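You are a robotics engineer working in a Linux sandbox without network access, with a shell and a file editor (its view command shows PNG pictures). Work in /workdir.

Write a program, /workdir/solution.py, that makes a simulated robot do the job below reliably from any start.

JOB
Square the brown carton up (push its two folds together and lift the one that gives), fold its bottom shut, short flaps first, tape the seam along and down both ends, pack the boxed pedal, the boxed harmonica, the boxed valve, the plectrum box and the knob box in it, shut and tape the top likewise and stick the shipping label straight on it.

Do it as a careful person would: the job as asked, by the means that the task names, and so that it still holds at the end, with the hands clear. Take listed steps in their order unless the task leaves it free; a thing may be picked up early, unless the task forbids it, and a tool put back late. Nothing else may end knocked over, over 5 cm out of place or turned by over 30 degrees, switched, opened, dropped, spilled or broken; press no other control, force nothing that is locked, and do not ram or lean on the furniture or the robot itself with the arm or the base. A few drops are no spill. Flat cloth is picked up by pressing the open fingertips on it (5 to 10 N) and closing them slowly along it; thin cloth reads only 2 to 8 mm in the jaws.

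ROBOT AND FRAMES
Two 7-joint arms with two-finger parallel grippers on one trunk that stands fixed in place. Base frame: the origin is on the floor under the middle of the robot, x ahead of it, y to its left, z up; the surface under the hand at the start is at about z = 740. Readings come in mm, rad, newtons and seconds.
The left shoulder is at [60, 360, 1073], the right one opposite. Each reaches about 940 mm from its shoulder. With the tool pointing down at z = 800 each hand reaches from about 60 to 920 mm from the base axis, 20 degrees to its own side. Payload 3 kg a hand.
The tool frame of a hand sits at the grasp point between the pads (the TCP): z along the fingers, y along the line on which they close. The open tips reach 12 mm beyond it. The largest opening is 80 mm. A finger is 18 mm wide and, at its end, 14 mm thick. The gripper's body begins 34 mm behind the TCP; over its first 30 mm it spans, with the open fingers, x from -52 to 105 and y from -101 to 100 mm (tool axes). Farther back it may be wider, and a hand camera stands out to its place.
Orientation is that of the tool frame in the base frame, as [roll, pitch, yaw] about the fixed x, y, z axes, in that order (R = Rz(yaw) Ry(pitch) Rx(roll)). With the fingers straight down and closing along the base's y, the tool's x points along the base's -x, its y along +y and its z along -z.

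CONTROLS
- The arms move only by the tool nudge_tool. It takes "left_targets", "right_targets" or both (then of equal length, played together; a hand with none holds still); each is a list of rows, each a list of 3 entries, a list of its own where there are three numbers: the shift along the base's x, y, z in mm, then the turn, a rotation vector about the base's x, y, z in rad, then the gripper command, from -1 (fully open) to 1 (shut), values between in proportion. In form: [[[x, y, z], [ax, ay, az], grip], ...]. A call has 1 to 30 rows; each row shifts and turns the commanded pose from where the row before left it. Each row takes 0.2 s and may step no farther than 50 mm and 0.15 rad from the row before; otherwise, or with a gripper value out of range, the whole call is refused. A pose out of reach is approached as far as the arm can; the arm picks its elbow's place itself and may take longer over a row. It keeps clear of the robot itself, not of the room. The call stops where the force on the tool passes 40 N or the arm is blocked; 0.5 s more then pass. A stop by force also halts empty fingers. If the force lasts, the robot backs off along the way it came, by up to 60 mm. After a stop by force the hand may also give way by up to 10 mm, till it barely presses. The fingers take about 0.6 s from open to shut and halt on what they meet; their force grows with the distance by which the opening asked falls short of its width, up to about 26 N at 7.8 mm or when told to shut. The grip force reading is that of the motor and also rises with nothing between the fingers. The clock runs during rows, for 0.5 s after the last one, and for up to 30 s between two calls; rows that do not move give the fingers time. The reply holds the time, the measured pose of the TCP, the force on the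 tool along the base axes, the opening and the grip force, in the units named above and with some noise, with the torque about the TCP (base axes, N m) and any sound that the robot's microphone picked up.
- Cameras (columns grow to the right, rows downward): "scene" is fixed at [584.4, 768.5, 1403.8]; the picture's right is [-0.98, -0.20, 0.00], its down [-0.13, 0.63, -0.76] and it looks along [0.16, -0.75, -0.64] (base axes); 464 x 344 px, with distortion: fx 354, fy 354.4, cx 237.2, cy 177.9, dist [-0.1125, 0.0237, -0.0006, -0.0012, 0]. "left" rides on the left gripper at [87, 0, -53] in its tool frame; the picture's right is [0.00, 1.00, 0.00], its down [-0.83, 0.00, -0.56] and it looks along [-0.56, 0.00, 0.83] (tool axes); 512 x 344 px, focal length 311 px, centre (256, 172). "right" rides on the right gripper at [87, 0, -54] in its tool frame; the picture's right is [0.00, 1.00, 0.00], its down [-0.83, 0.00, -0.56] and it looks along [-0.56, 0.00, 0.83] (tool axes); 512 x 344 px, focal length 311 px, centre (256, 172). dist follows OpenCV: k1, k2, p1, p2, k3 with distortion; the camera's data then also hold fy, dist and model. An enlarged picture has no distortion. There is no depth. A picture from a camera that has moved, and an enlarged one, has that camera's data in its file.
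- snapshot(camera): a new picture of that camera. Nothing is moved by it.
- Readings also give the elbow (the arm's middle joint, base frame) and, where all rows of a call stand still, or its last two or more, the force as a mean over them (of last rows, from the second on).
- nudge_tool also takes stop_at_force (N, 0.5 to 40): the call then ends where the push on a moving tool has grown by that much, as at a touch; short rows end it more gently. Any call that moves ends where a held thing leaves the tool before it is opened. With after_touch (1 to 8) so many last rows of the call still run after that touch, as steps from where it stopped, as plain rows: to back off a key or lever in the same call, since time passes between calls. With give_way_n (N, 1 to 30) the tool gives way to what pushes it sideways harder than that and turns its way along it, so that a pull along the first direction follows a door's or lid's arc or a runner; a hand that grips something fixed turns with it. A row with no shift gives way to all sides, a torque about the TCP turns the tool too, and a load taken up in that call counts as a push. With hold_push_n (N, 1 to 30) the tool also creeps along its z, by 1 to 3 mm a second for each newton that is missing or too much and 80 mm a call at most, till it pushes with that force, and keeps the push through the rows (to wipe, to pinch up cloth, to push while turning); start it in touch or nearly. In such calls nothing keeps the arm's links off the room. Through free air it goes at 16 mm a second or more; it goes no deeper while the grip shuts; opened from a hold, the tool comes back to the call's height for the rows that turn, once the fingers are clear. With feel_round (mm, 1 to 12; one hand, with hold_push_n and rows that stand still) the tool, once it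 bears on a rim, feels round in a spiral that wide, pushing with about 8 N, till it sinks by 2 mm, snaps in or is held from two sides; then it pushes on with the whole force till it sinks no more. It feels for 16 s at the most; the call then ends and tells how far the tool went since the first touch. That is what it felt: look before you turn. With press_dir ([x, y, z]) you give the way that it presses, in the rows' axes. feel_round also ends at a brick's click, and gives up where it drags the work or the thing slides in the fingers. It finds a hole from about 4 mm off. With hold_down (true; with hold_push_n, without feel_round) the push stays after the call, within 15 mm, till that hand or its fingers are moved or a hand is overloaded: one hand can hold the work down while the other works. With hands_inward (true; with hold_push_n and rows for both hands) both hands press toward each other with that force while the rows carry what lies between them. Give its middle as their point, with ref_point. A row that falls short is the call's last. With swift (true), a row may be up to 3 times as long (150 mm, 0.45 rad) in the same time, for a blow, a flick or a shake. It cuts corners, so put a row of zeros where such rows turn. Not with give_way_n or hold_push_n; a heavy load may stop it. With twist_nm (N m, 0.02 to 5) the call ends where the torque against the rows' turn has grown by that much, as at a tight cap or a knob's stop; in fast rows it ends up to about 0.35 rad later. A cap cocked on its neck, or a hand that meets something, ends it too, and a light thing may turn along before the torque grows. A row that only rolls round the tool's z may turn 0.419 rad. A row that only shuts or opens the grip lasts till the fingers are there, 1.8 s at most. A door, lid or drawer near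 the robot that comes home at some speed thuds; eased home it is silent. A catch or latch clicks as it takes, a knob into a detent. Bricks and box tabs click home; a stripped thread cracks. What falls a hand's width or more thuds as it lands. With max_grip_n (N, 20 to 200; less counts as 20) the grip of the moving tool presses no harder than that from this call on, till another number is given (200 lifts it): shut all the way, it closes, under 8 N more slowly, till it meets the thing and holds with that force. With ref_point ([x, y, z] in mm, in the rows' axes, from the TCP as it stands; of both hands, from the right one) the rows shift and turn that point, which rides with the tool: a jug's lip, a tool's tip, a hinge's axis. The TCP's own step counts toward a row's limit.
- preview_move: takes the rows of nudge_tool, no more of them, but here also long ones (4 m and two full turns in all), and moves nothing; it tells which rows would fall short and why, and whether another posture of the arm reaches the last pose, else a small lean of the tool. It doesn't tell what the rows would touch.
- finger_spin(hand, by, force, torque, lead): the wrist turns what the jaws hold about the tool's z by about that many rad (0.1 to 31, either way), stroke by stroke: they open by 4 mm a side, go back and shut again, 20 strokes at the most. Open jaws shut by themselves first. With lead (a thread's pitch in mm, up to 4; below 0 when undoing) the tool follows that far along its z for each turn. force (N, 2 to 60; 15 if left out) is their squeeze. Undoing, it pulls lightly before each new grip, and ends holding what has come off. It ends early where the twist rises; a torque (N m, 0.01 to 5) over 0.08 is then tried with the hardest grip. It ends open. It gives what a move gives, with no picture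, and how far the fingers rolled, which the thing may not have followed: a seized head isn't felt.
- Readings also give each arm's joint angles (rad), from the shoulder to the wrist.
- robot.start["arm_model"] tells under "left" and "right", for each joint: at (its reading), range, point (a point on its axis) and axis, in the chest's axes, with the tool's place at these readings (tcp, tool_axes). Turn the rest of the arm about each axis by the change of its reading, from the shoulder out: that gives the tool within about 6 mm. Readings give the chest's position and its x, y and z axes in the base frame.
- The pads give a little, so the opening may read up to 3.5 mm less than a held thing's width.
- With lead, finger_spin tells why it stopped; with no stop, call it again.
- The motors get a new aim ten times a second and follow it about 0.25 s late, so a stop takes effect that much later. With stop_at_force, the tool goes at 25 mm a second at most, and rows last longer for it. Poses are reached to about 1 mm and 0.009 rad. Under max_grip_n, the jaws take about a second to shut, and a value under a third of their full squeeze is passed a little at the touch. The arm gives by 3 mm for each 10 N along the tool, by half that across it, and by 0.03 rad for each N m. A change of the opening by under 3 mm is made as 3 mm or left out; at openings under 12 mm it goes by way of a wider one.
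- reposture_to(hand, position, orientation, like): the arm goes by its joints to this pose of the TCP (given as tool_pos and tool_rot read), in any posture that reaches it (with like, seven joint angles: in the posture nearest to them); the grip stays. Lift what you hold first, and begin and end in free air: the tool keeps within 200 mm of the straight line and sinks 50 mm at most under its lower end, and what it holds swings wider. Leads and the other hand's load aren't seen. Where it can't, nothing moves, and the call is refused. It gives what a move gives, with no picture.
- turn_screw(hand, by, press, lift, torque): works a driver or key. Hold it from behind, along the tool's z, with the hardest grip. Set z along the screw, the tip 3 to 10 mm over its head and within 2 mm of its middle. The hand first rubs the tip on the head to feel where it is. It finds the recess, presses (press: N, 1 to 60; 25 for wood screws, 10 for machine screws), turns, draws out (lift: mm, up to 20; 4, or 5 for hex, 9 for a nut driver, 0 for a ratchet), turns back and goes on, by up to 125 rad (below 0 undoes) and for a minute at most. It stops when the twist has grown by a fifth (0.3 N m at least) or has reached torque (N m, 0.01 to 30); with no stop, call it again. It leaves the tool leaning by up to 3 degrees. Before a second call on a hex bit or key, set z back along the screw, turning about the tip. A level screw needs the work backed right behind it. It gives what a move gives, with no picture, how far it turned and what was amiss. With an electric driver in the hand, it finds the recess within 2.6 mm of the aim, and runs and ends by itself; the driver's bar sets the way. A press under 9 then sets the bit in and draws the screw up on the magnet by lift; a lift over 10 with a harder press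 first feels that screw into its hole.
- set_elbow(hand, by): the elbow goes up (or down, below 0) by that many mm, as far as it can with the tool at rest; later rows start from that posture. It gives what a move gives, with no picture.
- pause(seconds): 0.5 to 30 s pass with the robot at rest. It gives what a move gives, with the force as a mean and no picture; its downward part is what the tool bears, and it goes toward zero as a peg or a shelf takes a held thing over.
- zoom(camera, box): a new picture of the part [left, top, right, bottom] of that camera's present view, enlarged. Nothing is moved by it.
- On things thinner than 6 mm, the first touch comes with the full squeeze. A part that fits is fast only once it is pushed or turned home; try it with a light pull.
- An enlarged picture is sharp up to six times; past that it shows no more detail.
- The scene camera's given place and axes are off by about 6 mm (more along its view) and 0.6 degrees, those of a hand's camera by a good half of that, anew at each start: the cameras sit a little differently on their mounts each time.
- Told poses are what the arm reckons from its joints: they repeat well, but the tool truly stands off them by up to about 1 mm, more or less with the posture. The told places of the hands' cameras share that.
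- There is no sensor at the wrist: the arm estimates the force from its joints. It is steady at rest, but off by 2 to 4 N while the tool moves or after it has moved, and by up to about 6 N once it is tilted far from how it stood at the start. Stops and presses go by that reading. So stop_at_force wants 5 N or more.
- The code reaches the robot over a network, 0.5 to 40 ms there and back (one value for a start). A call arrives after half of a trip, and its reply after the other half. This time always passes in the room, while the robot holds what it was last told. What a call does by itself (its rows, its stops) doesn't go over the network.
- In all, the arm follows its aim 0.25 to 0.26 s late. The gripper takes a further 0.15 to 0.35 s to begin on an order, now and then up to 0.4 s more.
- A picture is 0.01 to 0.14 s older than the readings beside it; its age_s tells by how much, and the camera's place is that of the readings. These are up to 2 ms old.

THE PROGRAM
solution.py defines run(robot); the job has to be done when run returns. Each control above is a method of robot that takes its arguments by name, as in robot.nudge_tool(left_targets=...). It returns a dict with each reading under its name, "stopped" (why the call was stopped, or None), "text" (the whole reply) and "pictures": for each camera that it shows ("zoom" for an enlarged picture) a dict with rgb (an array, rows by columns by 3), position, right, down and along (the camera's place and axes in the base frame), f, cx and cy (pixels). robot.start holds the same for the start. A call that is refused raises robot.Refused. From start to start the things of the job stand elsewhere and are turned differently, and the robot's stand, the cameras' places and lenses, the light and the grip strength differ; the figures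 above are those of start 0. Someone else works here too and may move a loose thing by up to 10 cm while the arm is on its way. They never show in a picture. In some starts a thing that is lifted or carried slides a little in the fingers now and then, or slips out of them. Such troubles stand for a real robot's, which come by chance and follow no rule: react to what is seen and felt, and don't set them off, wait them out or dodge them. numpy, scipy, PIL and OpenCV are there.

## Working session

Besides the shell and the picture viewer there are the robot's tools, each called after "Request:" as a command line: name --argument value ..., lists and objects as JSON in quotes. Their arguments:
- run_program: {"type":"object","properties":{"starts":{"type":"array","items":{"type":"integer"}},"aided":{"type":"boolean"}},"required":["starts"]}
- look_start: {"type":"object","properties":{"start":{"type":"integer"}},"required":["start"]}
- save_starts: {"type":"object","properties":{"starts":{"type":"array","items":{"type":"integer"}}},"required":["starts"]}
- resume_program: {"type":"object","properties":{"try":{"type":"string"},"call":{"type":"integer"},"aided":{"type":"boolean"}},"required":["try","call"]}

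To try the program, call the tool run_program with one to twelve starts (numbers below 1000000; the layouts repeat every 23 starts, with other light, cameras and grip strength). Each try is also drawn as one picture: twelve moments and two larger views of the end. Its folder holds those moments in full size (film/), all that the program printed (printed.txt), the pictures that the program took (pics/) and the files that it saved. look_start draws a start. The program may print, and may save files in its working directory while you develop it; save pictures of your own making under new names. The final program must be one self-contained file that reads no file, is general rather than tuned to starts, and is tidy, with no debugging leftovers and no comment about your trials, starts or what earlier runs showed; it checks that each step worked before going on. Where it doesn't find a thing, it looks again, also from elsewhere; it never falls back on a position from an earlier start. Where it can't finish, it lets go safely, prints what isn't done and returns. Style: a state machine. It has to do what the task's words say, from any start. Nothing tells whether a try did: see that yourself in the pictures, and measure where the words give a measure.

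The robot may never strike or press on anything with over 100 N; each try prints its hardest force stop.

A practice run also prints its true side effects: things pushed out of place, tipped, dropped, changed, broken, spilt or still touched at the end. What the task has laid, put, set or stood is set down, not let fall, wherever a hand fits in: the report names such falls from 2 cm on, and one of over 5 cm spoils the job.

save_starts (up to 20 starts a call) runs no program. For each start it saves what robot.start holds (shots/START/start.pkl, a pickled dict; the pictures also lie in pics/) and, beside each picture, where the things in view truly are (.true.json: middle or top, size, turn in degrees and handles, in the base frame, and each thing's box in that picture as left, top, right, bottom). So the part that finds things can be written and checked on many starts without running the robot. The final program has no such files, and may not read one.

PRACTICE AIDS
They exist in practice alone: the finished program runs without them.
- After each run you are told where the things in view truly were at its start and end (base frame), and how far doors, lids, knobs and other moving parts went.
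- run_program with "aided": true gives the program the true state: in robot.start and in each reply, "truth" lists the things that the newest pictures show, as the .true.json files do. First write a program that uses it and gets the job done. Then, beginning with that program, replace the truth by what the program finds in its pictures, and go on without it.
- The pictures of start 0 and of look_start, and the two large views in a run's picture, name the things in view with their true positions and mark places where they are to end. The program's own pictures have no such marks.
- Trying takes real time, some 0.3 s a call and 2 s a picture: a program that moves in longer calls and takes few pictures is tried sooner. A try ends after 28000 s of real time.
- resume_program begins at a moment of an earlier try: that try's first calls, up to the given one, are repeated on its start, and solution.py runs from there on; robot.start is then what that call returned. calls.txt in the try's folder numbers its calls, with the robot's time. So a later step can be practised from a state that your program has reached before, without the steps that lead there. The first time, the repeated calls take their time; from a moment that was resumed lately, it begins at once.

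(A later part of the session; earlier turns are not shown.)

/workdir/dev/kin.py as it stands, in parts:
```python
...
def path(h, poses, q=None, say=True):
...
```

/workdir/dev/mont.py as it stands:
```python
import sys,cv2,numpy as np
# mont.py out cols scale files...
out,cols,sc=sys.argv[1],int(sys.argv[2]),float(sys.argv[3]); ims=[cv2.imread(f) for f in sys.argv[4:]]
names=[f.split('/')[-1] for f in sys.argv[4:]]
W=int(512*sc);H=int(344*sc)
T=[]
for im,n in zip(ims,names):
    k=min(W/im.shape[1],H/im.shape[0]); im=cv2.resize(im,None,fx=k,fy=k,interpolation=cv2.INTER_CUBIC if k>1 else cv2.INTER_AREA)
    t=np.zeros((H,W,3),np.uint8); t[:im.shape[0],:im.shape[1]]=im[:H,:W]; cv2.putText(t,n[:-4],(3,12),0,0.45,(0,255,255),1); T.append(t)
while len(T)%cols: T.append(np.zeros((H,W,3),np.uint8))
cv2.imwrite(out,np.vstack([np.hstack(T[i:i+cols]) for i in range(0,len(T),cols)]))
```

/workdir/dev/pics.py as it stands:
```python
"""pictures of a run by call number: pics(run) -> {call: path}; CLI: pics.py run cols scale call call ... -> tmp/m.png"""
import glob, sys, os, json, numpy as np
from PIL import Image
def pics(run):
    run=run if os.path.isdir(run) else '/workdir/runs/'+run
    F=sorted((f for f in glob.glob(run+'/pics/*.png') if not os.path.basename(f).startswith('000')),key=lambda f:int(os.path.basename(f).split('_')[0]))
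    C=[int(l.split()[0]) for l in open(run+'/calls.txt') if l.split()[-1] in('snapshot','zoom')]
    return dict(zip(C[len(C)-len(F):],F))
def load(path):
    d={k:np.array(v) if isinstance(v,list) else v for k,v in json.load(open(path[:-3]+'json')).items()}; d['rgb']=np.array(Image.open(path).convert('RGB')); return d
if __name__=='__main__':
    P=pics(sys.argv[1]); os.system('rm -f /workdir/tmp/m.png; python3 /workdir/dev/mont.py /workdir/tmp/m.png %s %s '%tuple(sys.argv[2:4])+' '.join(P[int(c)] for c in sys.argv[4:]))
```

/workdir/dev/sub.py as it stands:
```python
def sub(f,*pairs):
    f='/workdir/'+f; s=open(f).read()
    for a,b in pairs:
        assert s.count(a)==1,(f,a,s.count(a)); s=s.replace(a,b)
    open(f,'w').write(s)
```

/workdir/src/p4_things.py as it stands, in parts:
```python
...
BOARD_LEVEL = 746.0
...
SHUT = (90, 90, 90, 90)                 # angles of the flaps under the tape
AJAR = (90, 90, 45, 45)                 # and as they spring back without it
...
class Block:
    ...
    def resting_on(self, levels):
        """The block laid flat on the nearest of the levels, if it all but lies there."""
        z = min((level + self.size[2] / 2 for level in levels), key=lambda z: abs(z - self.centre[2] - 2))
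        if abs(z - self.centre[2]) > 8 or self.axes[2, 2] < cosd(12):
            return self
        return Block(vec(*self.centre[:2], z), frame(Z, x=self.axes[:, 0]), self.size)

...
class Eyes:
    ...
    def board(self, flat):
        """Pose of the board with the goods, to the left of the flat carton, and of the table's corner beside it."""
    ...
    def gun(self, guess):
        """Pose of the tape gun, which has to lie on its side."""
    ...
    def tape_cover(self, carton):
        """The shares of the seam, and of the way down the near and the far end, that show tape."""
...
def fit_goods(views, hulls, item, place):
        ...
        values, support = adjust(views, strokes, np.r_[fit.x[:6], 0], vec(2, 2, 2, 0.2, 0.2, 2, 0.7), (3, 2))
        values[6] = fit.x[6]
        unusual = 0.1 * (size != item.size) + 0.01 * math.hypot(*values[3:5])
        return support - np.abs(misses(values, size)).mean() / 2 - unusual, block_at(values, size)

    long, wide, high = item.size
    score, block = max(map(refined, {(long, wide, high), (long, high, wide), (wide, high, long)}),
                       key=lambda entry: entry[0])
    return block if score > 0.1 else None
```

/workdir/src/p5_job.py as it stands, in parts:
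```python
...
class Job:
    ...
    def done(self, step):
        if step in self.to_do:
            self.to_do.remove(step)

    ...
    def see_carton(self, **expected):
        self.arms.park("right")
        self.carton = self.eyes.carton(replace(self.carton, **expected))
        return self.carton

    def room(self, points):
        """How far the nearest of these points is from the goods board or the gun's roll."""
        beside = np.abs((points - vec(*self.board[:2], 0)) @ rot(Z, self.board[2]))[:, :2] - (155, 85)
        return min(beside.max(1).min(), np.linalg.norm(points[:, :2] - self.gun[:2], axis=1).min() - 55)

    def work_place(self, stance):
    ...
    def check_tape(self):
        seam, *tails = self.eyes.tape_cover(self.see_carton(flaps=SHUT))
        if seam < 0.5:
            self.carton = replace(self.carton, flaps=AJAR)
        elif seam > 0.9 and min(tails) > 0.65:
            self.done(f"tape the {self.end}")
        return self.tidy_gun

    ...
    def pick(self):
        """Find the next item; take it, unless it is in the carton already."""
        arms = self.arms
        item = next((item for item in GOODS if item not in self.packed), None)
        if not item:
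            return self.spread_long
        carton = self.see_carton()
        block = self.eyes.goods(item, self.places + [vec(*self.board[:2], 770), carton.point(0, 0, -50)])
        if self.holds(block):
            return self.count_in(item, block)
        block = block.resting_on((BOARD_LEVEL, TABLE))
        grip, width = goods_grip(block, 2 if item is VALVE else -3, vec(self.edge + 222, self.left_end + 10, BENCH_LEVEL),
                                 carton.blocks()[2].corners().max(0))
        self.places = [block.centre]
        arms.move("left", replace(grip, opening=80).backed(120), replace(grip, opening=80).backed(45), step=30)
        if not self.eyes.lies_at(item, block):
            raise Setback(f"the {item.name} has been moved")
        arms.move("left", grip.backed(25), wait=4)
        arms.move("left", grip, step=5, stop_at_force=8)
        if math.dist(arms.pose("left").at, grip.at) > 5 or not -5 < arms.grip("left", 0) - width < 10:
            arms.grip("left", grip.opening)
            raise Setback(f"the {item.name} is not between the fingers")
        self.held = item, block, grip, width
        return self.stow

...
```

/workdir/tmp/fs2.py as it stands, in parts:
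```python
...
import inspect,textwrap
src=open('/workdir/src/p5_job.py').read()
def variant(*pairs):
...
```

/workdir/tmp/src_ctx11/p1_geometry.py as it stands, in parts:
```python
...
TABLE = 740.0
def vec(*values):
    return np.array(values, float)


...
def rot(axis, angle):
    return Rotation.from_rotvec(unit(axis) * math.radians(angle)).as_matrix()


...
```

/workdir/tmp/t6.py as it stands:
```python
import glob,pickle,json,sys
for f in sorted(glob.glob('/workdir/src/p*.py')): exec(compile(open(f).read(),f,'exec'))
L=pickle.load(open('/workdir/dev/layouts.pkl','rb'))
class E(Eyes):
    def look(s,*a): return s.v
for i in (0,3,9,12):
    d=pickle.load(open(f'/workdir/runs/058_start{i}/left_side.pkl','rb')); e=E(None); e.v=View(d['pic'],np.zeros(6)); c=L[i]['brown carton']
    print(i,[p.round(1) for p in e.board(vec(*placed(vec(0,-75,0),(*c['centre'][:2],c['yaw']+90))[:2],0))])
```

View /workdir/tmp/m.png

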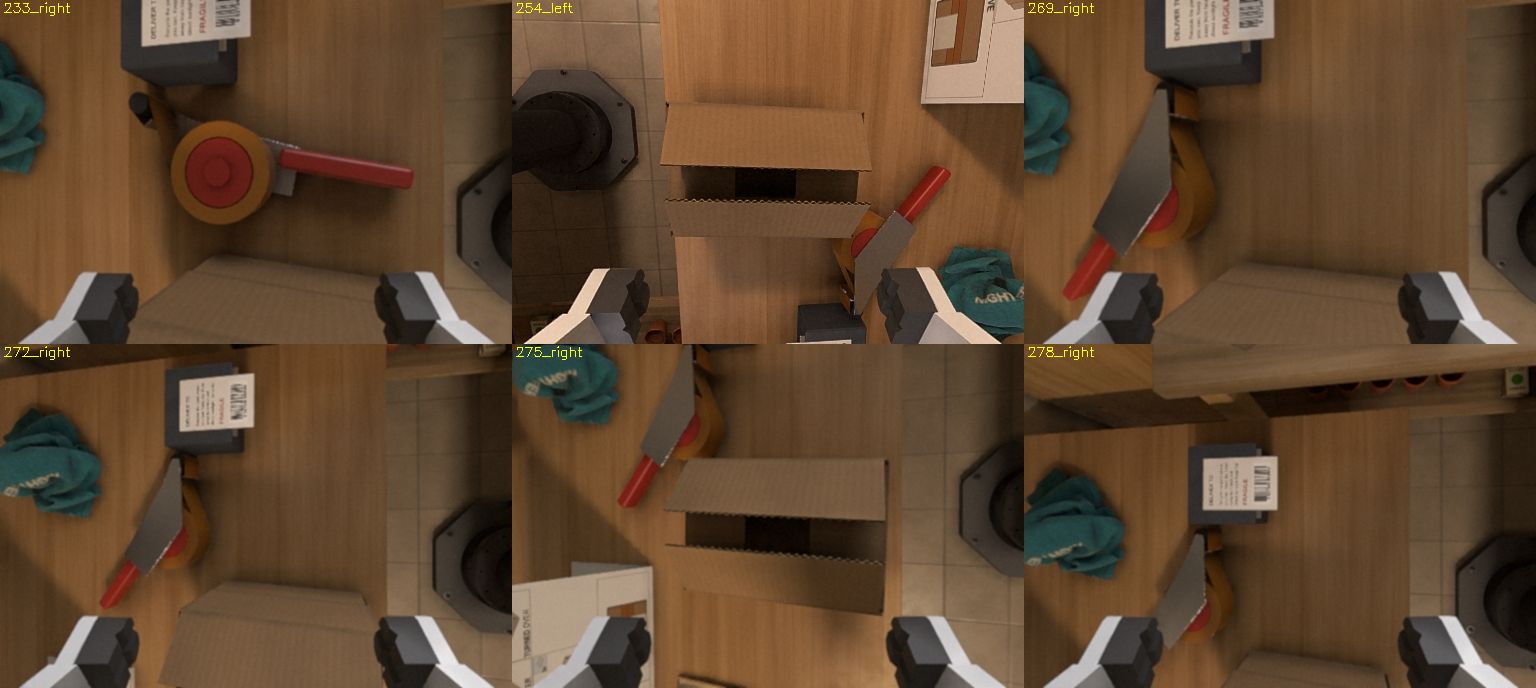

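```bash
cd /workdir; grep -l "left the tool" runs/0[4-6]*/trace.txt runs/0[4-6]*/printed.txt 2>/dev/null; for r in runs/06[1-8]*; do grep -H "left the tool" $r/trace.txt | cut -c1-260; done; python3 dev/pics.py 062_start7 3 1 588 591 594 597; cp tmp/m.png tmp/m1.png; python3 -c "
import sys; sys.path.insert(0,'dev')
from pics import pics
print([k for k in pics('062_start21')])
"; tail -30 runs/062_start21/log.txt 2>/dev/null || tail -30 runs/062_start21/printed.txt
```

```text
runs/062_start21/trace.txt
runs/062_start4/trace.txt
runs/062_start6/trace.txt
runs/062_start7/trace.txt
runs/068_start18/trace.txt
runs/068_start20/trace.txt
runs/068_start9/trace.txt
runs/043_start0/printed.txt
runs/049_start0/printed.txt
runs/062_start21/printed.txt
runs/062_start4/printed.txt
runs/062_start6/printed.txt
runs/062_start7/printed.txt
runs/068_start18/printed.txt
runs/068_start20/printed.txt
runs/068_start9/printed.txt
runs/062_start21/trace.txt:247 585s release_gun:492 nud r[ 683 -406  937] F[-2  1 -2] o0.0 q[ 0.24  0.31 -0.31  2.16  0.19  0.39 -0.09] stopped in row 6 (right hand): the held thing left the tool; the commanded pose is now the measured 
runs/062_start4/trace.txt:458 1014s stow:680 nud l[658 392 928] F[2 0 0] o0.0 q[ 0.11  0.34 -0.11  2.01 -0.37  0.84 -1.27] stopped in row 6 (left hand): the held thing left the tool; the commanded pose is now the measured o
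runs/062_start4/trace.txt:530 1134s stow:680 nud l[588 344 882] F[1 1 0] o0.0 q[ 0.11  0.27 -0.02  2.26 -0.47  0.71 -1.07] stopped in row 4 (left hand): the held thing left the tool; the commanded pose is now the measured o
runs/062_start6/trace.txt:415 923s stow:680 nud l[758 248 931] F[1 0 0] o0.0 q[ 0.12  0.68  0.14  1.44 -0.44  1.13 -1.14] stopped in row 6 (left hand): the held thing left the tool; the commanded pose is now the measured o
runs/062_start7/trace.txt:584 1292s return_gun:594 nud r[ 696 -283 1125] F[3 1 2] o0.0 q[-0.4   0.31  0.26  1.8   1.23  1.41  1.07] stopped in row 11 (right hand): the held thing left the tool; the commanded pose is now the measured
runs/068_start18/trace.txt:396 906s stow:711 nud l[743 296 795] F[2 1 0] o19.4 g0 q[ 0.15  0.83  0.    1.55 -0.41  0.86 -1.1 ] stopped in row 3 (left hand): the held thing left the tool; the commanded pose is now the measured o
runs/068_start20/trace.txt:398 917s stow:712 nud l[764 237 798] F[-1  0 -1] o0.0 g28 q[ 0.13  0.93  0.14  1.36 -0.5   1.   -1.04] stopped in row 1 (left hand): the held thing left the tool; the commanded pose is now the measured o
runs/068_start20/trace.txt:528 1129s stow:712 nud l[625 196 951] F[ 0  0 -1] o0.0 g31 q[-0.13  0.3   0.44  2.04 -0.22  0.87 -1.13] stopped in row 7 (left hand): the held thing left the tool; the commanded pose is now the measured o
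runs/068_start9/trace.txt:206 528s tape:579 nud r[ 761 -171  991] F[-1 -1  3] o0.0 g27 q[-0.66  0.87  0.92  1.66  0.86  0.83  0.92] stopped in row 19 (right hand): the held thing left the tool; the commanded pose is now the measured
[4, 7, 10, 13, 16, 20, 23, 26, 29, 32, 36, 45, 57, 60, 74, 77, 80, 83, 88, 92, 95, 98, 101, 114, 117, 126, 129, 132, 135, 148, 151, 165, 168, 179, 182, 186, 189, 198, 201, 252, 255, 266, 269, 272, 275, 284, 287, 290, 293, 296, 299, 310, 313, 316, 319, 324, 327, 331, 334, 353, 356, 359, 362, 374, 377, 380, 383, 395, 398, 401, 404, 407, 421, 424, 427, 430, 433, 447, 450, 453, 456, 459, 472, 475, 478, 481, 484, 492, 495, 498, 511, 514, 517, 520, 523, 536, 539, 542, 545, 558, 561, 574, 577, 589, 592]
[462] 1019s stow
     see goods boxed valve 639,-61,795,84,0.5  #472 x2
[475] 1043s pick
     see goods plectrum box 623,225,751,-90,0.4 err 1.3,-0.5,-5.0,0.1,0.4  #478 x2
SETBACK [487] pick: the plectrum box is not between the fingers
[489] 1068s pick
     see goods plectrum box 623,225,752,89,2.2 err 1.0,-1.2,-3.9,-0.6,2.2  #492 x2
[501] 1084s stow
     see goods plectrum box 644,-86,817,84,0.4  #511 x2
[514] 1108s pick
     see goods knob box 622,141,757,90,1.0  #517 x2
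[526] 1126s stow
     see goods knob box 647,-40,821,83,0.6 err -0.5,1.2,3.6,-0.4,0.6  #536 x2
[539] 1149s pick
[539] 1149s spread_long
     see carton  661,-83,-4.8,-40,-40,-68,-54,1.6  #542 x2
[545] 1155s fold_short
SETBACK [551] fold_short: stopped in row 2 (left hand): the force on the tool passed its limit at 46 N (the readings are from after the stop); the commanded pose is now the measured one
[555] 1189s spread_long
     see carton  674,-86,-5.0,53,77,-69,-54,1.8  #558 x2
[561] 1196s fold_short
SETBACK [566] fold_short: stopped in row 2 (left hand): the force on the tool passed its limit at 46 N (the readings are from after the stop); the commanded pose is now the measured one
[571] 1227s spread_long
     see carton  693,-89,-4.7,55,82,-68,-55,1.6  #574 x2
[577] 1234s fold_short
SETBACK [582] fold_short: stopped in row 3 (left hand): the force on the tool passed its limit at 45 N (the readings are from after the stop); the commanded pose is now the measured one
[586] 1263s spread_long
     see carton  703,-91,-4.1,57,84,-69,-55,1.6 err 2.9,-0.1,-0.1,1.1,0.4,-0.6,0.5,-0.0  #589 x2
[592] 1270s fold_short
SETBACK [597] fold_short: stopped in row 3 (left hand): the force on the tool passed its limit at 45 N (the readings are from after the stop); the commanded pose is now the measured one
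```

View /workdir/tmp/m1.png

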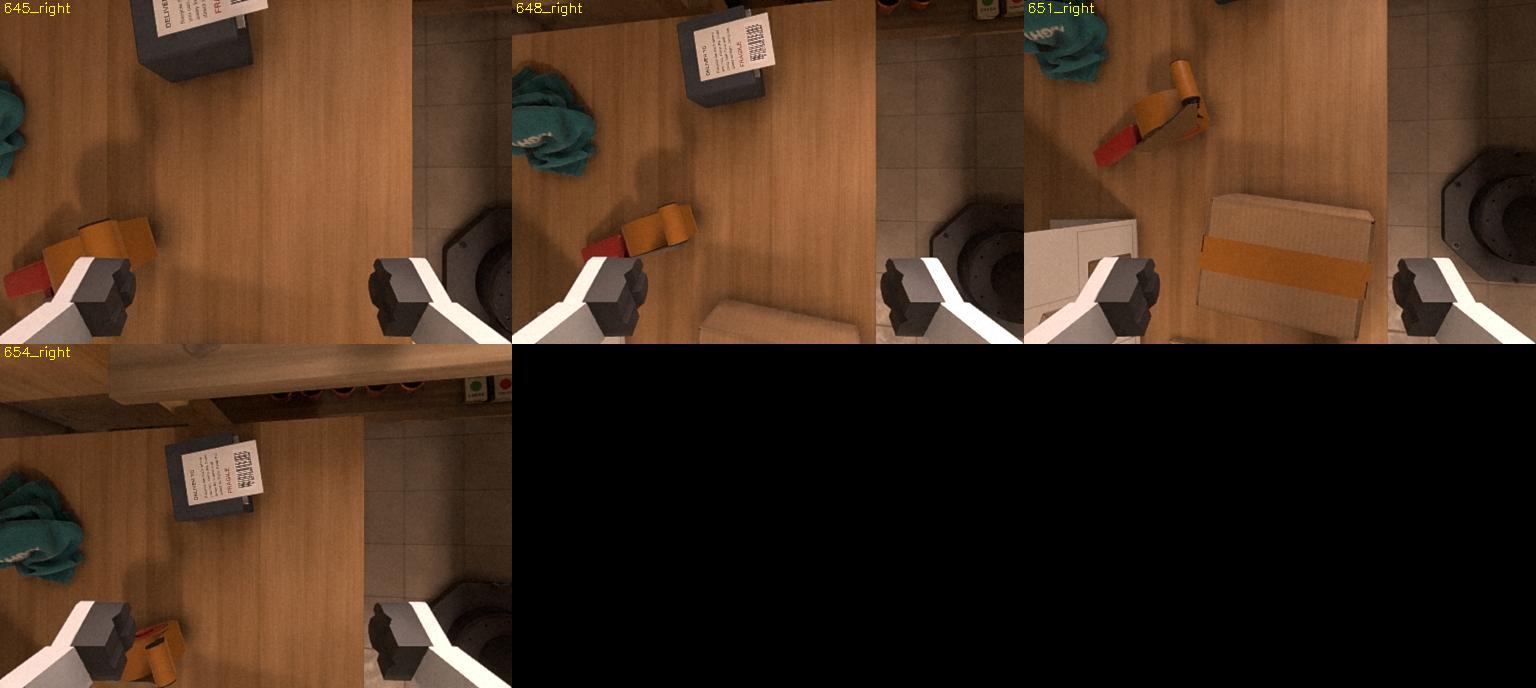

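```bash
cd /workdir; cat tmp/t5.py; cat dev/replay.py; cat dev/sub.py; cat dev/dry.py
```

```text
import sys; A=sys.argv; sys.argv=['x']
s=open('/workdir/dev/replay.py').read().split("if __name__")[0]
s=s.replace("exec(compile(open(f).read(),f,'exec'))","exec(compile(open(f).read().replace('    return block if score > ','    SC.append(score)\\n    return block if score > '),f,'exec'))")
SC=[]; exec(s); R=[]
for pat in A[1:]:
  for e,E in entries(pat,['goods']):
    SC.clear()
    try: b=E.goods(*e['args']); err=numbers(b)-numbers(e['truth']); err[3]=wrapped(err[3],180); R.append(err)
    except (Out,Setback): b=None
    except TypeError: continue
    if b is None or len(SC)>1 or SC[0]<.35 or np.abs(err[:4]).max()>6: print(e['run'][2:],e['call'],e['args'][0].colour,np.round(SC,2).tolist(),b and fmt(err),b and b.size!=e['args'][0].size,flush=True)
print(len(R),'mean',np.mean(R,0),'sd',np.std(R,0))
"""replay.py name[,name] runglob [firstcall] : rerun vision offline"""
import glob, sys, time, os
sys.path.insert(0,'/workdir/dev'); from pics import pics, load
for f in sorted(glob.glob('/workdir/src/p*.py')): exec(compile(open(f).read(),f,'exec'))
array=np.array; float32=np.float32; np.set_printoptions(precision=1,suppress=True,linewidth=200)
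src=open('/workdir/dev/tail2.py').read(); exec(src[src.index('def fmt'):src.index('def true_of')]); exec(src[src.index('def numbers'):src.index('def watch')])
class Out(Exception): pass
class Rep(Eyes):
    def look(s,hand,*a): return s.snap(hand)
    def snap(s,hand):
        if not s.files: raise Out
        s.used+=1; return View(load(s.files.pop(0)),s.mount[hand])
def entries(pattern,names):
    for run in sorted(glob.glob('/workdir/runs/'+pattern)):
        if not os.path.exists(run+'/vision.txt'): continue
        P=pics(run); base=int(open(run+'/states.txt').read()[1:].split(',')[0])
        for l in open(run+'/vision.txt'):
            e=eval(l)
            if e['name'] in names and e['pics']:
                E=Rep(None); E.mount=e['mount']; E.brown=e['brown']; E.files=[P[c+base] for c,_ in e['pics'] if c+base in P]; E.used=0; e['run']=os.path.basename(run); e['call']=e['pics'][0][0]+base
                yield e,E
if __name__=='__main__':
    for e,E in entries(sys.argv[2],sys.argv[1].split(',')):
        if len(sys.argv)>3 and str(e['call']) not in sys.argv[3:]: continue
        t=time.process_time()
        try: got=getattr(E,e['name'])(*e['args']); r=numbers(got)
        except (Out,Setback): got=r=None
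        err=None if r is None or e['truth'] is None else r-numbers(e['truth'])
        if err is not None and e['name']=='goods': err[3]=wrapped(err[3],180)
        if err is None or np.abs(err).max()>float(os.environ.get('TOL',0)) or E.used>2:
            print(e['run'],e['call'],e['name'],getattr(e['args'][0],'name',getattr(e['args'][0],'stance','')),'FAIL' if r is None else fmt(r),'' if err is None else 'err '+fmt(err),fmt(got[1]) if e['name']=='board' and got else '','pics',E.used,'%.1fs'%(time.process_time()-t),flush=True)
def sub(f,*pairs):
    f='/workdir/'+f; s=open(f).read()
    for a,b in pairs:
        assert s.count(a)==1,(f,a,s.count(a)); s=s.replace(a,b)
    open(f,'w').write(s)
"""dry run of src/ on layouts: python3 dev/dry.py 0 3 12"""
import os, sys, pickle, glob, builtins
sys.path.insert(0,'/workdir/dev'); import kin
for f in sorted(glob.glob('/workdir/src/p*.py')): exec(compile(open(f).read(),f,'exec'))
L=pickle.load(open('/workdir/dev/layouts.pkl','rb'))
class Fake:
    class Refused(Exception): pass
    def __init__(s, st, T, edge):
        s.start=st; s.q={h:np.array(st[h+'_joint angles']) for h in SIDE}; s.n=s.t=s.pics=0; s.T=T; s.edge=edge; s.state=''; s.worst={}
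        s.cmd={h:kin.fk(h,s.q[h])[:2] for h in SIDE}; s.open={h:80 for h in SIDE}; s.width={h:0 for h in SIDE}; s.gone=set()
    def rep(s, stopped=None):
        s.n+=1; r=dict(time_s=s.t,stopped=stopped,text='heard: snap'); d=abs(s.cmd['left'][0][1]-s.cmd['right'][0][1])/2
        for h in SIDE:
            p,R=s.cmd[h]; f=max(0,(135 if s.state=='stand' else 100)-d)*SIDE[h]*(s.state in('stand','turn_upright'))
            r.update({h+'_tool_pos':p.tolist(),h+'_tool_rot':Rotation.from_matrix(R).as_euler('xyz').tolist(),h+'_force':[0,f,0],h+'_opening':max(s.open[h],s.width[h]) if s.open[h]<1 else s.open[h],h+'_joint angles':s.q[h].round(2).tolist()})
        return r
    def flag(s,k,bad,msg):
        fr=sys._getframe(2)
        while fr and (not fr.f_code.co_filename.endswith(('p5_job.py','p4_things.py')) or fr.f_code.co_name in('look','snap')): fr=fr.f_back
        k=(s.state,k)
        if bad>0 and bad>s.worst.get(k,(0,))[0]: s.worst[k]=(bad,'%s:%d %s'%(fr.f_code.co_name,fr.f_lineno,msg))
    def boxes(s):
        B=[('table',vec(s.edge+400,0,700),0,(800,3000,80)),*[('poster',vec(s.edge+475+.57*k,215+s.sy,750+k),0,(100,430,20)) for k in range(0,260,20)],('Lbench',vec(s.edge+225+300,450+s.sy+300,678),0,(600,600,400)),('Rbench',vec(s.edge+350-400,-566+s.sy-300,671),0,(800,600,400))]
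        for n,t in s.T.items():
            if n in s.gone: continue
            if 'box' in n or n in('goods board','label feeder'): B.append((n,vec(*t['centre']),t['yaw'],t['size']))
        if 'gun' not in s.gone:
            g=s.gun; B+=[('roll',placed(vec(0,0,767),g),g[2]+a,(108,40,54)) for a in(0,45,90,135)]+[('handle',placed(vec(-120,-27,769),g),g[2],(135,22,32)),('nose',placed(vec(70,-45,767),g),g[2],(100,55,54))]
        return B
    def nudge_tool(s,left_targets=None,right_targets=None,**kw):
        B=s.boxes()
        for i in range(len(left_targets or right_targets)):
            for h,rows in(('left',left_targets),('right',right_targets)):
                if not rows: continue
                d,rv,g=rows[i]; assert np.linalg.norm(d)<=50 and np.linalg.norm(rv)<=.15,(s.state,d,rv)
                p,R=s.cmd[h]; s.cmd[h]=(p+d,Rotation.from_rotvec(rv).as_matrix()@R); s.open[h]=40*(1-g)
                s.q[h],e,a=kin.ik(h,*s.cmd[h],s.q[h]); pt=kin.fk(h,s.q[h])[3]; sw=np.linalg.norm(pt[4]-pt[0])
                lo,hi=np.array(kin._M[h]['range']).T; m=np.minimum(s.q[h]-lo,hi-s.q[h])
                s.flag(h,max(e-1,a-1,(sw-705)/5,(.05-m.min())*20),'%s %s err %.0f/%.0f SW %.0f j%d %.2f'%(h[0],s.cmd[h][0].round(),e,a,sw,m.argmin()+1,m.min()))
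            c={h:kin.cloud(h,s.q[h],s.open[h]) for h in SIDE}
            if math.dist(s.cmd['left'][0],s.cmd['right'][0])<450:
                g=kin.gap(c['left'],c['right']); w=kin.which(c['left'],c['right']) if g<42 else ''; s.flag('gap',(9 if set(w.split('/'))<={'body','finger'} else 42)-g,'hands %.0f %s'%(g,w))
            if 'gun' in s.gone:
                c['gun']=kin.gun_cloud(*s.cmd['right']); g=kin.gap(c['left'],c['gun']); s.flag('gungap',15-g,'left-gun %.0f'%g)
            for h,(P,r) in c.items():
                if (P[:,2]-r).min()>900 and P[:,0].max()<s.edge+370: continue
                if h!='gun': k=np.r_[np.arange(len(kin._BODY)),np.arange(len(P)-21,len(P))]; P,r=P[k],r[k]
                for n,cen,yaw,size in B:
                    if h=='gun' and n=='table': continue
                    d=np.abs((P-cen)@rot(Z,yaw))-vec(*size)/2; d=(np.linalg.norm(np.maximum(d,0),axis=1)+np.minimum(d.max(1),0)-r); s.flag(h+n,(20 if 'bench' in n else 3)-d.min(),'%s-%s %.0f'%(h,n,d.min()))
        s.t+=.5+.2*len(left_targets or right_targets)
        if s.state in os.environ.get('Q','').split(): print(s.state,*['%s %s %s'%(h[0],s.cmd[h][0].round(),s.q[h].round(1)) for h,rows in(('left',left_targets),('right',right_targets)) if rows])
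        if s.state==os.environ.get('END'): sys.exit()
        return s.rep('as was asked' if 'stop_at_force' in kw and s.state in('align','overbend') else None)
    def reposture_to(s,hand,position,orientation,like=None):
        s.cmd[hand]=(np.array(position),Rotation.from_euler('xyz',orientation).as_matrix()); s.q[hand],e,a=kin.ik(hand,*s.cmd[hand],like,it=100); s.rp=getattr(s,'rp',0)+1; return s.rep()
    def pause(s,seconds): s.t+=seconds; return s.rep()
class Done(Exception): pass
class Stub(Eyes):
    def snap(s,hand): s.arms.robot.pics+=1
    def look(s,*a):
        Eyes.look(s,*a); s.left-=1
        if s.left==0: raise Done
    def upto(s,n,name,*a):
        s.left=n
        try: getattr(Eyes,name)(s,*a)
        except Done: pass
        s.left=-1
    def flat(s,guess):
        s.upto(1,'flat',guess); r=s.arms.robot; c=r.T['brown carton']
        return (guess if getattr(r,'aligned',0) else vec(*placed(vec(0,-75,0),(*c['centre'][:2],c['yaw']+90))[:2],c['yaw']+90))
    def calibrate(s,hand,flat): s.upto(3,'calibrate',hand,flat); return flat
    def board(s,flat): s.upto(1,'board',flat); g=s.arms.robot.T['goods board']; return vec(*g['centre'][:2],wrapped(g['yaw']+90,180)),vec(s.arms.robot.edge,440+s.arms.robot.sy,0)
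    def gun(s,guess): s.upto(1,'gun',guess); return s.arms.robot.gun
    def label(s,guess,d): s.upto(1,'label',guess,d); g=s.arms.robot.T['shipping label']; return vec(*g['centre'][:2],g['yaw']+90)
    def gun_lies_at(s,pose): s.arms.robot.width['right']=21.8; return True
    def lies_at(s,item,block): s.arms.robot.width['left']=sys._getframe(1).f_locals['width']; return True
    def carton(s,guess): s.upto(2,'carton',guess); s.arms.robot.width['left']=3; return guess
    def stuck_label(s,c): s.upto(1,'stuck_label',c); return vec(*c.point(0,36,0)[:2],c.yaw)
    def tape_cover(s,c): s.upto(2,'tape_cover',c); return 1,1,1
    def goods(s,item,places):
        r=s.arms.robot; g=r.T[item.name]; b=r.put[item.name] if item.name in r.gone else Block(vec(*g['centre']),rot(Z,g['yaw']),item.size)
        s.upto(1,'goods',item,places); Eyes.look(s,'left',b.centre,230 if b.centre[2]<775 else 260,18,90,-90); return b
class J(Job):
    def feel(s,aim_at,values,normal,force):
        v=8.8 if normal[2]>.9 else -112 if force==7 else 119; s.arms.move('right',aim_at(values[0]),aim_at(v)); s.arms.robot.n+=6; return v
    def grasp_gun(s,grip): Job.grasp_gun(s,grip); s.arms.robot.gone.add('gun')
    def release_gun(s,grip): Job.release_gun(s,grip); r=s.arms.robot; r.gone.discard('gun'); r.gun=s.gun
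    def stow(s):
        item,block,grip,w=s.held; r=s.arms.robot; r.gone.add(item.name); (n,l),bed,_=s.resting_place(item,(w,block.size[0]+block.size[1]-w,block.size[2]))
        r.put[item.name]=Block(s.carton.point(n,l,bed+item.size[2]/2-s.carton.rim),rot(Z,s.carton.yaw+90*(w==item.size[1])),item.size); r.log.append('%d,%d'%(n,l)); return Job.stow(s)
for a in sys.argv[1:]:
    i=int(a); T=dict(L[i]); st=pickle.load(open(f'/workdir/shots/{i}/start.pkl','rb')); lab=T['shipping label']
    T.setdefault('red tape gun',dict(centre=[700,lab['centre'][1]+165],yaw=0)); v=T['boxed valve']; p=T['boxed pedal']; d=unit(vec(*v['centre'][:2])-p['centre'][:2])
    T.setdefault('goods board',dict(centre=[*(vec(*p['centre'][:2])+110*d),744],yaw=v['yaw'],size=[170,310,9]))
    T['label feeder']=dict(centre=placed(vec(26,0,777.5),(*lab['centre'][:2],lab['yaw']+90)),yaw=lab['yaw'],size=[120,118,75])
    edge=560 if max(T['brown carton']['centre'][0],T['red tape gun']['centre'][0])>738 else 510
    r=Fake(st,T,edge); g=T['red tape gun']; r.gun=vec(*placed(vec(35,11,0),(*g['centre'][:2],g['yaw']))[:2],g['yaw']); r.put={}; r.log=[]; r.sy=[0,-1,-1,0,2,0,-1,-1,0,2,0,1,-2,-1,0,0,-2,-1,0,1,-1,-2,0][i]*50
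    j=J(r); j.eyes=Stub(j.arms); state=j.survey; k=0
    while state and k<70:
        r.state=state.__name__; k+=1; r.log+=[r.state] if r.state in('align',) else []; g0=r.gun; state=state()
        if r.state=='align': r.aligned=1
        if r.gun is not g0 and r.state=='tidy_gun': r.log.append('shift%s'%(r.gun-g0).round())
    print('==',i,'edge',edge,'calls',r.n,'pics',r.pics,'t %.0f'%r.t,'rep',getattr(r,'rp',0),'flat',j.flat.round(),*r.log,j.to_do or '')
    for (s_,k_),(b,m) in r.worst.items(): print('   ',s_,m)
```

```bash
cd /workdir; diff tmp/src_ctx11/p4_things.py src/p4_things.py | tail -40; sed 's/replace(.    return block if score > .,/replace("2, 0.7), (3, 2))","2, %s), (3, 2))"%os.environ["SW"]).replace('"'"'    return block if score > '"'"',/' tmp/t5.py > tmp/t6.py; (SW=0.25 timeout 560 python3 tmp/t6.py '068_start*' > tmp/o1.txt 2>&1 &) ; SW=0.05 timeout 560 python3 tmp/t6.py '068_start*' > tmp/o2.txt 2>&1; sleep 5; cat tmp/o1.txt; echo; cat tmp/o2.txt
```

```text
>                        key=lambda trial: evidence(trial) - surprise(trial))
424c445,446
<         return sum(2 * math.sqrt(max(0, abs(angle - expected) - 12)) for angle, expected in zip(carton.flaps, guess.flaps))
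---
>         changes = np.r_[np.subtract(carton.flaps, guess.flaps), 4 * (carton.skew - guess.skew)]
>         return 2 * np.sqrt(np.maximum(np.abs(changes) - 12, 0)).sum()
431c453,454
<         return Carton(*values[:3], carton.stance, SHUT if guess.shut else tuple(values[3:7]), values[7])
---
>         flaps = guess.flaps if guess.shut or guess.stance == "lying" else tuple(values[3:7])
>         return Carton(*values[:3], carton.stance, flaps, values[7])
451c474
<         return Block(values[:3], Rotation.from_euler("xyz", values[3:], degrees=True).as_matrix(), size)
---
>         return Block(values[:3], Rotation.from_euler("xyz", values[3:6], degrees=True).as_matrix(), size)
454,455c477,478
<         """A patch holds the lit top, and may hold the shaded sides."""
<         reach = np.hstack([view.project(block_at(values, size).corners()) @ ways for view in views])
---
>         """A patch holds the lit top and may hold the shaded sides; blur swells it by the last of the values."""
>         reach = np.hstack([view.project(block_at(values, size).corners()) @ ways for view in views]) + values[6]
457c480
<         return np.r_[extents - np.clip(extents, top, whole), 0.05 * (extents - top), values[3:5]]
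---
>         return np.r_[extents - np.clip(extents, top, whole), 0.05 * (extents - top), values[3:5], values[6]]
460c483
<         fit = min((least_squares(misses, vec(x, y, place[2], 0, 0, yaw + aside), args=(size,), loss="soft_l1")
---
>         fit = min((least_squares(misses, vec(x, y, place[2], 0, 0, yaw + aside, 0), args=(size,), loss="soft_l1")
465,466c488,489
<             block = block_at(values, size)
<             return [view.project(block.centre + lid @ block.axes.T) for view in views]
---
>             block, swollen = block_at(values, size), lid * (1 + values[6] * vec(2, 2, 0) / size)
>             return [view.project(block.centre + swollen @ block.axes.T) for view in views]
468c491,492
<         values, support = adjust(views, strokes, fit.x, vec(2, 2, 2, 0.2, 0.2, 2), (3, 2))
---
>         values, support = adjust(views, strokes, np.r_[fit.x[:6], 0], vec(2, 2, 2, 0.2, 0.2, 2, 0.7), (3, 2))
>         values[6] = fit.x[6]
  File "/workdir/tmp/t6.py", line 3
    s=s.replace("exec(compile(open(f).read(),f,'exec'))","exec(compile(open(f).read().replace("2, 0.7), (3, 2))","2, %s), (3, 2))"%os.environ["SW"]).replace('    return block if score > ','    SC.append(score)\\n    return block if score > '),f,'exec'))")
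                                                                                                              ^
SyntaxError: unmatched ')'

  File "/workdir/tmp/t6.py", line 3
    s=s.replace("exec(compile(open(f).read(),f,'exec'))","exec(compile(open(f).read().replace("2, 0.7), (3, 2))","2, %s), (3, 2))"%os.environ["SW"]).replace('    return block if score > ','    SC.append(score)\\n    return block if score > '),f,'exec'))")
                                                                                                              ^
SyntaxError: unmatched ')'
```

```bash
cd /workdir; python3 - <<'E'
s=open('tmp/t5.py').read()
s=s.replace("open(f).read().replace('    return","open(f).read().replace('2, 0.7), (3, 2))','2, %s), (3, 2))'%os.environ['SW']).replace('    return")
open('tmp/t6.py','w').write(s)
E
(SW=0.25 timeout 560 python3 tmp/t6.py '068_start*' > tmp/o1.txt 2>&1 &) ; time SW=0.05 timeout 560 python3 tmp/t6.py '068_start*' > tmp/o2.txt 2>&1; sleep 5; cat tmp/o1.txt; echo; cat tmp/o2.txt
```

```text
8_start15 432 yellow [0.66] 0.3,-1.8,-6.6,-0.4,0.0 False
8_start17 399 teal [0.89] 1.8,-0.1,-7.7,-0.2,1.4 False
8_start17 411 red [0.86] 2.3,-0.0,-7.1,-0.8,0.8 False
8_start17 431 red [0.75] 1.4,-0.9,-8.4,-0.1,0.5 False
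8_start17 443 yellow [0.27] 2.5,-2.4,-14,-1.1,0.6 False
8_start17 466 yellow [0.64] 1.8,-0.2,-7.6,-0.9,0.6 False
8_start17 498 orange [0.26] 3.2,0.4,-14,-0.1,-12 False
8_start17 530 blue [0.86] 1.1,-0.3,-6.0,0.3,0.3 False
8_start18 407 red [-0.53, -1.6, 0.74] -0.2,-0.6,-2.9,0.4,4.5 False
8_start18 442 yellow [0.64] -0.6,-2.9,-6.6,0.3,0.2 False
8_start20 539 blue [0.31] 0.3,0.2,1.5,-0.7,16 False
8_start3 448 red [0.61] 0.9,-1.3,-6.3,-0.2,0.7 False
8_start3 483 yellow [0.17] 2.2,-0.9,-2.9,1.0,8.8 False
8_start8 450 orange [0.32] -0.3,0.6,2.9,-1.2,0.8 False
8_start8 494 blue [0.44] 0.5,2.0,11,0.4,1.2 False
103 mean [ 0.4 -0.  -1.6  0.2 -0.3] sd [1.  1.1 3.5 0.6 3.9]

8_start17 399 teal [0.86] 1.8,-0.0,-7.6,-0.1,1.4 False
8_start17 411 red [0.87] 2.3,0.0,-6.8,-0.8,0.7 False
8_start17 431 red [0.74] 1.5,-0.6,-8.6,-0.1,0.5 False
8_start17 443 yellow [0.41] 2.1,-3.1,-13,-0.6,0.5 False
8_start17 466 yellow [0.66] 1.8,0.2,-6.4,-1.2,0.6 False
8_start17 498 orange [0.21] 3.6,0.3,-13,-0.4,-12 False
8_start18 407 red [-0.63, -1.56, 0.69] -0.2,-0.7,-2.7,0.4,4.5 False
8_start20 539 blue [0.29] 0.3,0.0,1.5,-0.7,16 False
8_start3 483 yellow [0.1] 3.0,0.1,-2.7,1.4,8.8 False
8_start8 450 orange [0.19] 0.2,1.2,2.0,-1.1,0.8 False
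8_start8 494 blue [0.42] 0.8,1.7,8.9,-0.1,1.3 False
103 mean [ 0.5  0.  -1.6  0.1 -0.3] sd [1.  1.1 3.2 0.6 3.9]
real	0m38.840s
user	0m34.973s
sys	0m3.139s
```

```bash
cd /workdir; python3 - <<'E'
exec(open('dev/sub.py').read())
sub('src/p4_things.py',("0.2, 0.2, 2, 0.7), (3, 2))","0.2, 0.2, 2, 0.25), (3, 2))"),("return block if score > 0.1 else None","return block if score > 0 else None"),
("if abs(z - self.centre[2]) > 8 or","if abs(z - self.centre[2] - 2) > 15 or"))
sub('src/p5_job.py',("""        seam, *tails = self.eyes.tape_cover(self.see_carton(flaps=SHUT))
        if seam < 0.5:
            self.carton = replace(self.carton, flaps=AJAR)
        elif seam > 0.9 and min(tails) > 0.65:
            self.done(f"tape the {self.end}")
""","""        if min(self.see_carton(flaps=SHUT).flaps[2:]) > 75:
            self.carton = replace(self.carton, flaps=SHUT)
            seam, *tails = self.eyes.tape_cover(self.carton)
            if seam > 0.9 and min(tails) > 0.65:
                self.done(f"tape the {self.end}")
"""),
("""    def room(self, points):
        \"\"\"How far the nearest of these points is from the goods board or the gun's roll.\"\"\"
        beside = np.abs((points - vec(*self.board[:2], 0)) @ rot(Z, self.board[2]))[:, :2] - (155, 85)
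        return min(beside.max(1).min(), np.linalg.norm(points[:, :2] - self.gun[:2], axis=1).min() - 55)
""","""    def off_board(self, points):
        \"\"\"How far the nearest of these points is from the goods board.\"\"\"
        return (np.abs((points - vec(*self.board[:2], 0)) @ rot(Z, self.board[2]))[..., :2] - (155, 85)).max(-1).min()

    def room(self, points):
        \"\"\"How far the nearest of these points is from the goods board or the gun's roll.\"\"\"
        return min(self.off_board(points), np.linalg.norm(points[:, :2] - self.gun[:2], axis=1).min() - 55)
"""),
("block = block.resting_on((BOARD_LEVEL, TABLE))","block = block.resting_on([BOARD_LEVEL if self.off_board(block.centre) < 0 else TABLE])"))
E
grep -h "SETBACK" runs/068*/log.txt runs/062*/printed.txt runs/061*/printed.txt | sed 's/\[[0-9]*\]//' | cut -c1-110 | sort | uniq -c | sort -rn | head -40; grep -H "moved" runs/06*/printed.txt | cut -c1-150
```

```text
      8 SETBACK  tidy_gun: the tape gun is not to be seen lying on the table
      5 SETBACK  press_label: the label is not to be seen on the carton
      4 SETBACK  take_gun: the carton is not to be seen as it should stand
      4 SETBACK  check_tape: the carton is not to be seen as it should stand
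      1 SETBACK  tape: stopped in row 19 (right hand): the held thing left the tool; the commanded pose is now the mea
      1 SETBACK  stow: stopped in row 7 (left hand): the held thing left the tool; the commanded pose is now the measu
      1 SETBACK  stow: stopped in row 3 (left hand): the held thing left the tool; the commanded pose is now the measu
      1 SETBACK  stow: stopped in row 1 (left hand): the held thing left the tool; the commanded pose is now the measu
runs/062_start6/printed.txt:pick: the boxed harmonica has been moved
```

```bash
cd /workdir; for r in runs/068_start*; do echo $r $(grep "see gun " $r/log.txt | head -8 | awk '{print $3}' | tr '\n' ' '); done; for r in runs/068_start*; do echo $r $(grep "see label\|see flat" $r/log.txt | head -8 | awk '{print $2,$3}' | tr '\n' ' '); done; sed -n 1,200p dev/kin.py | head -90
```

```text
runs/068_start11 784,-223,0.1 784,-223,-0.6 784,-222,-0.6 786,-223,-0.6 786,-223,-0.5 788,-223,-0.5
runs/068_start15 726,-279,-1.5 726,-278,-1.5 726,-278,-1.2 730,-278,-1.4 729,-278,-1.3 733,-278,-1.2 724,-278,-1.6 724,-278,-1.7
runs/068_start16 749,-384,-7.3 748,-384,-7.5 748,-384,-7.5 752,-385,-7.2 752,-385,-7.4 756,-386,-6.9 746,-384,-7.3 745,-384,-7.3
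runs/068_start17 756,-330,-0.1 756,-330,-0.0 742,-328,0.1 742,-328,0.3 743,-328,0.3 743,-328,0.2 744,-327,0.2
runs/068_start18 763,-277,1.1 763,-277,0.9 764,-277,0.8 769,-276,1.0 769,-276,0.8 772,-276,0.6 760,-275,1.0 761,-275,0.9
runs/068_start2 720,-319,3.1 720,-319,3.0 701,-324,2.3 702,-324,2.4 704,-323,2.2 703,-324,2.0 706,-325,1.9
runs/068_start20 766,-321,-7.8 765,-320,-7.6 764,-320,-7.7 765,-319,-7.7 765,-319,-7.5 767,-318,-7.2
runs/068_start22 739,-275,-0.5 739,-275,-0.3 719,-277,-0.5 718,-277,-0.7 721,-279,-1.2 718,-273,-0.5 718,-272,0.1 722,-272,0.5
runs/068_start3 749,-273,-1.5 750,-273,-1.3 728,-265,-3.6 719,-257,-1.4 719,-257,-1.2 723,-257,-1.1 723,-257,-1.1 725,-255,-0.3
runs/068_start5 719,-269,0.3 719,-270,0.2 720,-270,0.2 724,-269,-0.3 723,-269,-0.2 725,-269,-0.6
runs/068_start8 735,-273,-11 735,-273,-11 735,-274,-11 741,-273,-11 741,-273,-11
runs/068_start9 742,-170,-10 742,-170,-10 742,-170,-10 FAIL FAIL FAIL FAIL FAIL
runs/068_start11 flat 739,19,-0.5 label 745,-424,-1.7 flat 740,23,-0.5 flat 715,27,0.5 label 745,-425,-1.8
runs/068_start15 flat 673,-21,-12 label 762,-439,-5.2 flat 673,-21,-12 flat 665,-20,-0.1
runs/068_start16 flat 658,-120,-4.9 label 737,-565,7.6 flat 657,-118,-5.0
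runs/068_start17 flat 698,-51,-0.2 label 724,-500,-0.1 flat 701,-54,-0.2 flat 666,-54,0.3 label 723,-500,-0.0
runs/068_start18 flat 716,-15,-6.2 label 778,-457,15 flat 713,-14,-6.1 flat 666,-15,0.5
runs/068_start2 flat 689,-59,-4.3 label 706,-494,-14 flat 688,-57,-4.4 flat 667,-63,0.4 label 706,-494,-14
runs/068_start20 flat 700,-63,-0.3 label 665,-521,14 flat 696,-63,-0.5 flat 666,-69,0.2 label 665,-521,14
runs/068_start22 flat 672,4.3,3.4 label 696,-449,-5.6 flat 672,3.9,3.4 flat 664,-8.3,0.3 label 696,-449,-5.7
runs/068_start3 flat 708,-30,8.6 label 688,-438,-12 flat 708,-31,8.5 flat 667,-24,0.0 label 688,-438,-12
runs/068_start5 flat 729,-0.6,0.7 label 744,-441,-20 flat 733,0.9,0.6 flat 668,-16,1.0 label 744,-441,-20
runs/068_start8 flat 744,-9.6,0.4 label 681,-458,-16 flat 745,-6.7,0.8 flat 668,-22,0.3
runs/068_start9 flat 699,74,8.4 label 759,-338,-0.2 flat 704,71,8.5 flat 668,80,0.1
import pickle, numpy as np
from scipy.spatial.transform import Rotation as Rot
_M = pickle.load(open('/workdir/shots/0/start.pkl', 'rb'))['arm_model']
CH = np.array([0, 0, 1073.])
def _rod(a, t):
    K = np.array([[0, -a[2], a[1]], [a[2], 0, -a[0]], [-a[1], a[0], 0]]); return np.eye(3) + np.sin(t) * K + (1 - np.cos(t)) * K @ K
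def fk(h, q):
    m = _M[h]; R = np.eye(3); t = np.zeros(3); ax = []; pt = []
    for i in range(7):
        a = np.array(m['axis'][i]); a /= np.linalg.norm(a); p = np.array(m['point'][i])
        ax.append(R @ a); pt.append(R @ p + t + CH)
        r = _rod(a, q[i] - m['at'][i]); t = R @ (p - r @ p) + t; R = R @ r
    return R @ m['tcp'] + t + CH, R @ np.array(m['tool_axes']).T, np.array(ax), np.array(pt)
def q0(h): return np.array(_M[h]['at'])
def ik(h, p, R, q=None, it=40):
    q = q0(h) if q is None else np.array(q, float); lo, hi = np.array(_M[h]['range']).T
    for _ in range(it):
        p1, R1, ax, pt = fk(h, q)
        e = np.r_[(p - p1) / 300, Rot.from_matrix(R @ R1.T).as_rotvec()]
        if np.linalg.norm(e) < 1e-3: break
        J = np.vstack([np.cross(ax, p1 - pt).T / 300, ax.T]); w = np.ones(7)
        for _ in range(3):
            Jw = J * w; dq = w * (Jw.T @ np.linalg.solve(Jw @ Jw.T + 1e-3 * np.eye(6), e))
            bad = ((q + dq < lo) & (q <= lo + 1e-6)) | ((q + dq > hi) & (q >= hi - 1e-6))
            if not bad.any(): break
            w[bad] = 0
        q = np.clip(q + dq * min(1, .3 / (np.abs(dq).max() + 1e-9)), lo, hi); q[3] = max(q[3], .5)
    p1, R1, ax, pt = fk(h, q)
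    return q, np.linalg.norm(p - p1), np.degrees(np.linalg.norm(Rot.from_matrix(R @ R1.T).as_rotvec()))
def path(h, poses, q=None, say=True):
    q = q0(h) if q is None else q; ok = True
    for n, (p, R) in enumerate(poses):
        p0, R0 = fk(h, q)[:2]; rv = Rot.from_matrix(R @ R0.T).as_rotvec(); k = int(max(1, np.linalg.norm(p - p0) / 60, np.linalg.norm(rv) / .2)); worst = 0
        for i in range(1, k + 1):
            q, e, a = ik(h, p0 + (p - p0) * i / k, Rot.from_rotvec(rv * i / k).as_matrix() @ R0, q); worst = max(worst, e, a)
        pt = fk(h, q)[3]; ok &= worst < 1.5
        if say: print(h[0], n, np.round(p), 'err %.0f/%.0f worst %.0f' % (e, a, worst), 'SW %.0f' % np.linalg.norm(pt[4] - pt[0]), 'q', ' '.join('%.1f' % v for v in q), 'W', pt[4].round())
    return q, ok
def _grid(x, y, z, d=20):
    return np.array(np.meshgrid(*[np.linspace(a, b, max(2, int((b - a) / d) + 1)) for a, b in (x, y, z)])).reshape(3, -1).T
_BODY = np.vstack([_grid((-20, 20), (-101, 101), (-75, -34)), _grid((-30, 30), (-95, 95), (-100, -70)), _grid((-52, -29), (-17, 17), (-86, -48)), _grid((30, 105), (-20, 20), (-86, -52))])
def cloud(h, q, opening=80):
    """points with radii of hand, wrist, forearm"""
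    p, R, ax, pt = fk(h, q); o = opening / 2
    fing = np.vstack([_grid((-9, 9), (s * o, s * (o + 14))[::s], (-34, 12), 12) for s in (1, -1)])
    P = [np.vstack([_BODY, fing]) @ R.T + p]; r = [np.zeros(len(P[0]))]
    z = R[:, 2]; F = p - 207 * z; W = pt[4]
    for a, b, rad, n in ((p - 140 * z, p - 240 * z, 46, 5), (F, W, 50, 3), (W - ax[5] * 50, W + ax[5] * 50, 52, 3), (W, pt[3], 60, 10)):
        P.append(np.linspace(a, b, n)); r.append(np.full(n, rad))
    return np.vstack(P), np.concatenate(r)
def gap(a, b):
    return (np.linalg.norm(a[0][:, None] - b[0][None], axis=2) - a[1][:, None] - b[1][None]).min()

def gun_cloud(p, R):
    d = np.radians(17.4); h = np.array([np.cos(d), 0, -np.sin(d)]); w = np.array([np.sin(d), 0, np.cos(d)]); n = np.array([0, 1., 0])
    g = np.vstack([_grid((-12, 165), (-12, 113), (-30, 30), 30), _grid((165, 295), (22, 45), (-16, 16), 30)])
    P = np.array([-175.5, -33.3, 55.7]) + g @ np.array([h, n, w])
    return P @ R.T + p, np.zeros(len(P))

def which(a, b):
    D = np.linalg.norm(a[0][:, None] - b[0][None], axis=2) - a[1][:, None] - b[1][None]; i, j = np.unravel_index(D.argmin(), D.shape)
    def nm(i, n):
        k = n - i
        return 'forearm' if k <= 10 else 'housing' if k <= 13 else 'link6' if k <= 16 else 'wrist' if k <= 21 else 'body' if i < len(_BODY) else 'finger'
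    return nm(i, len(a[1])) + '/' + nm(j, len(b[1]))
```

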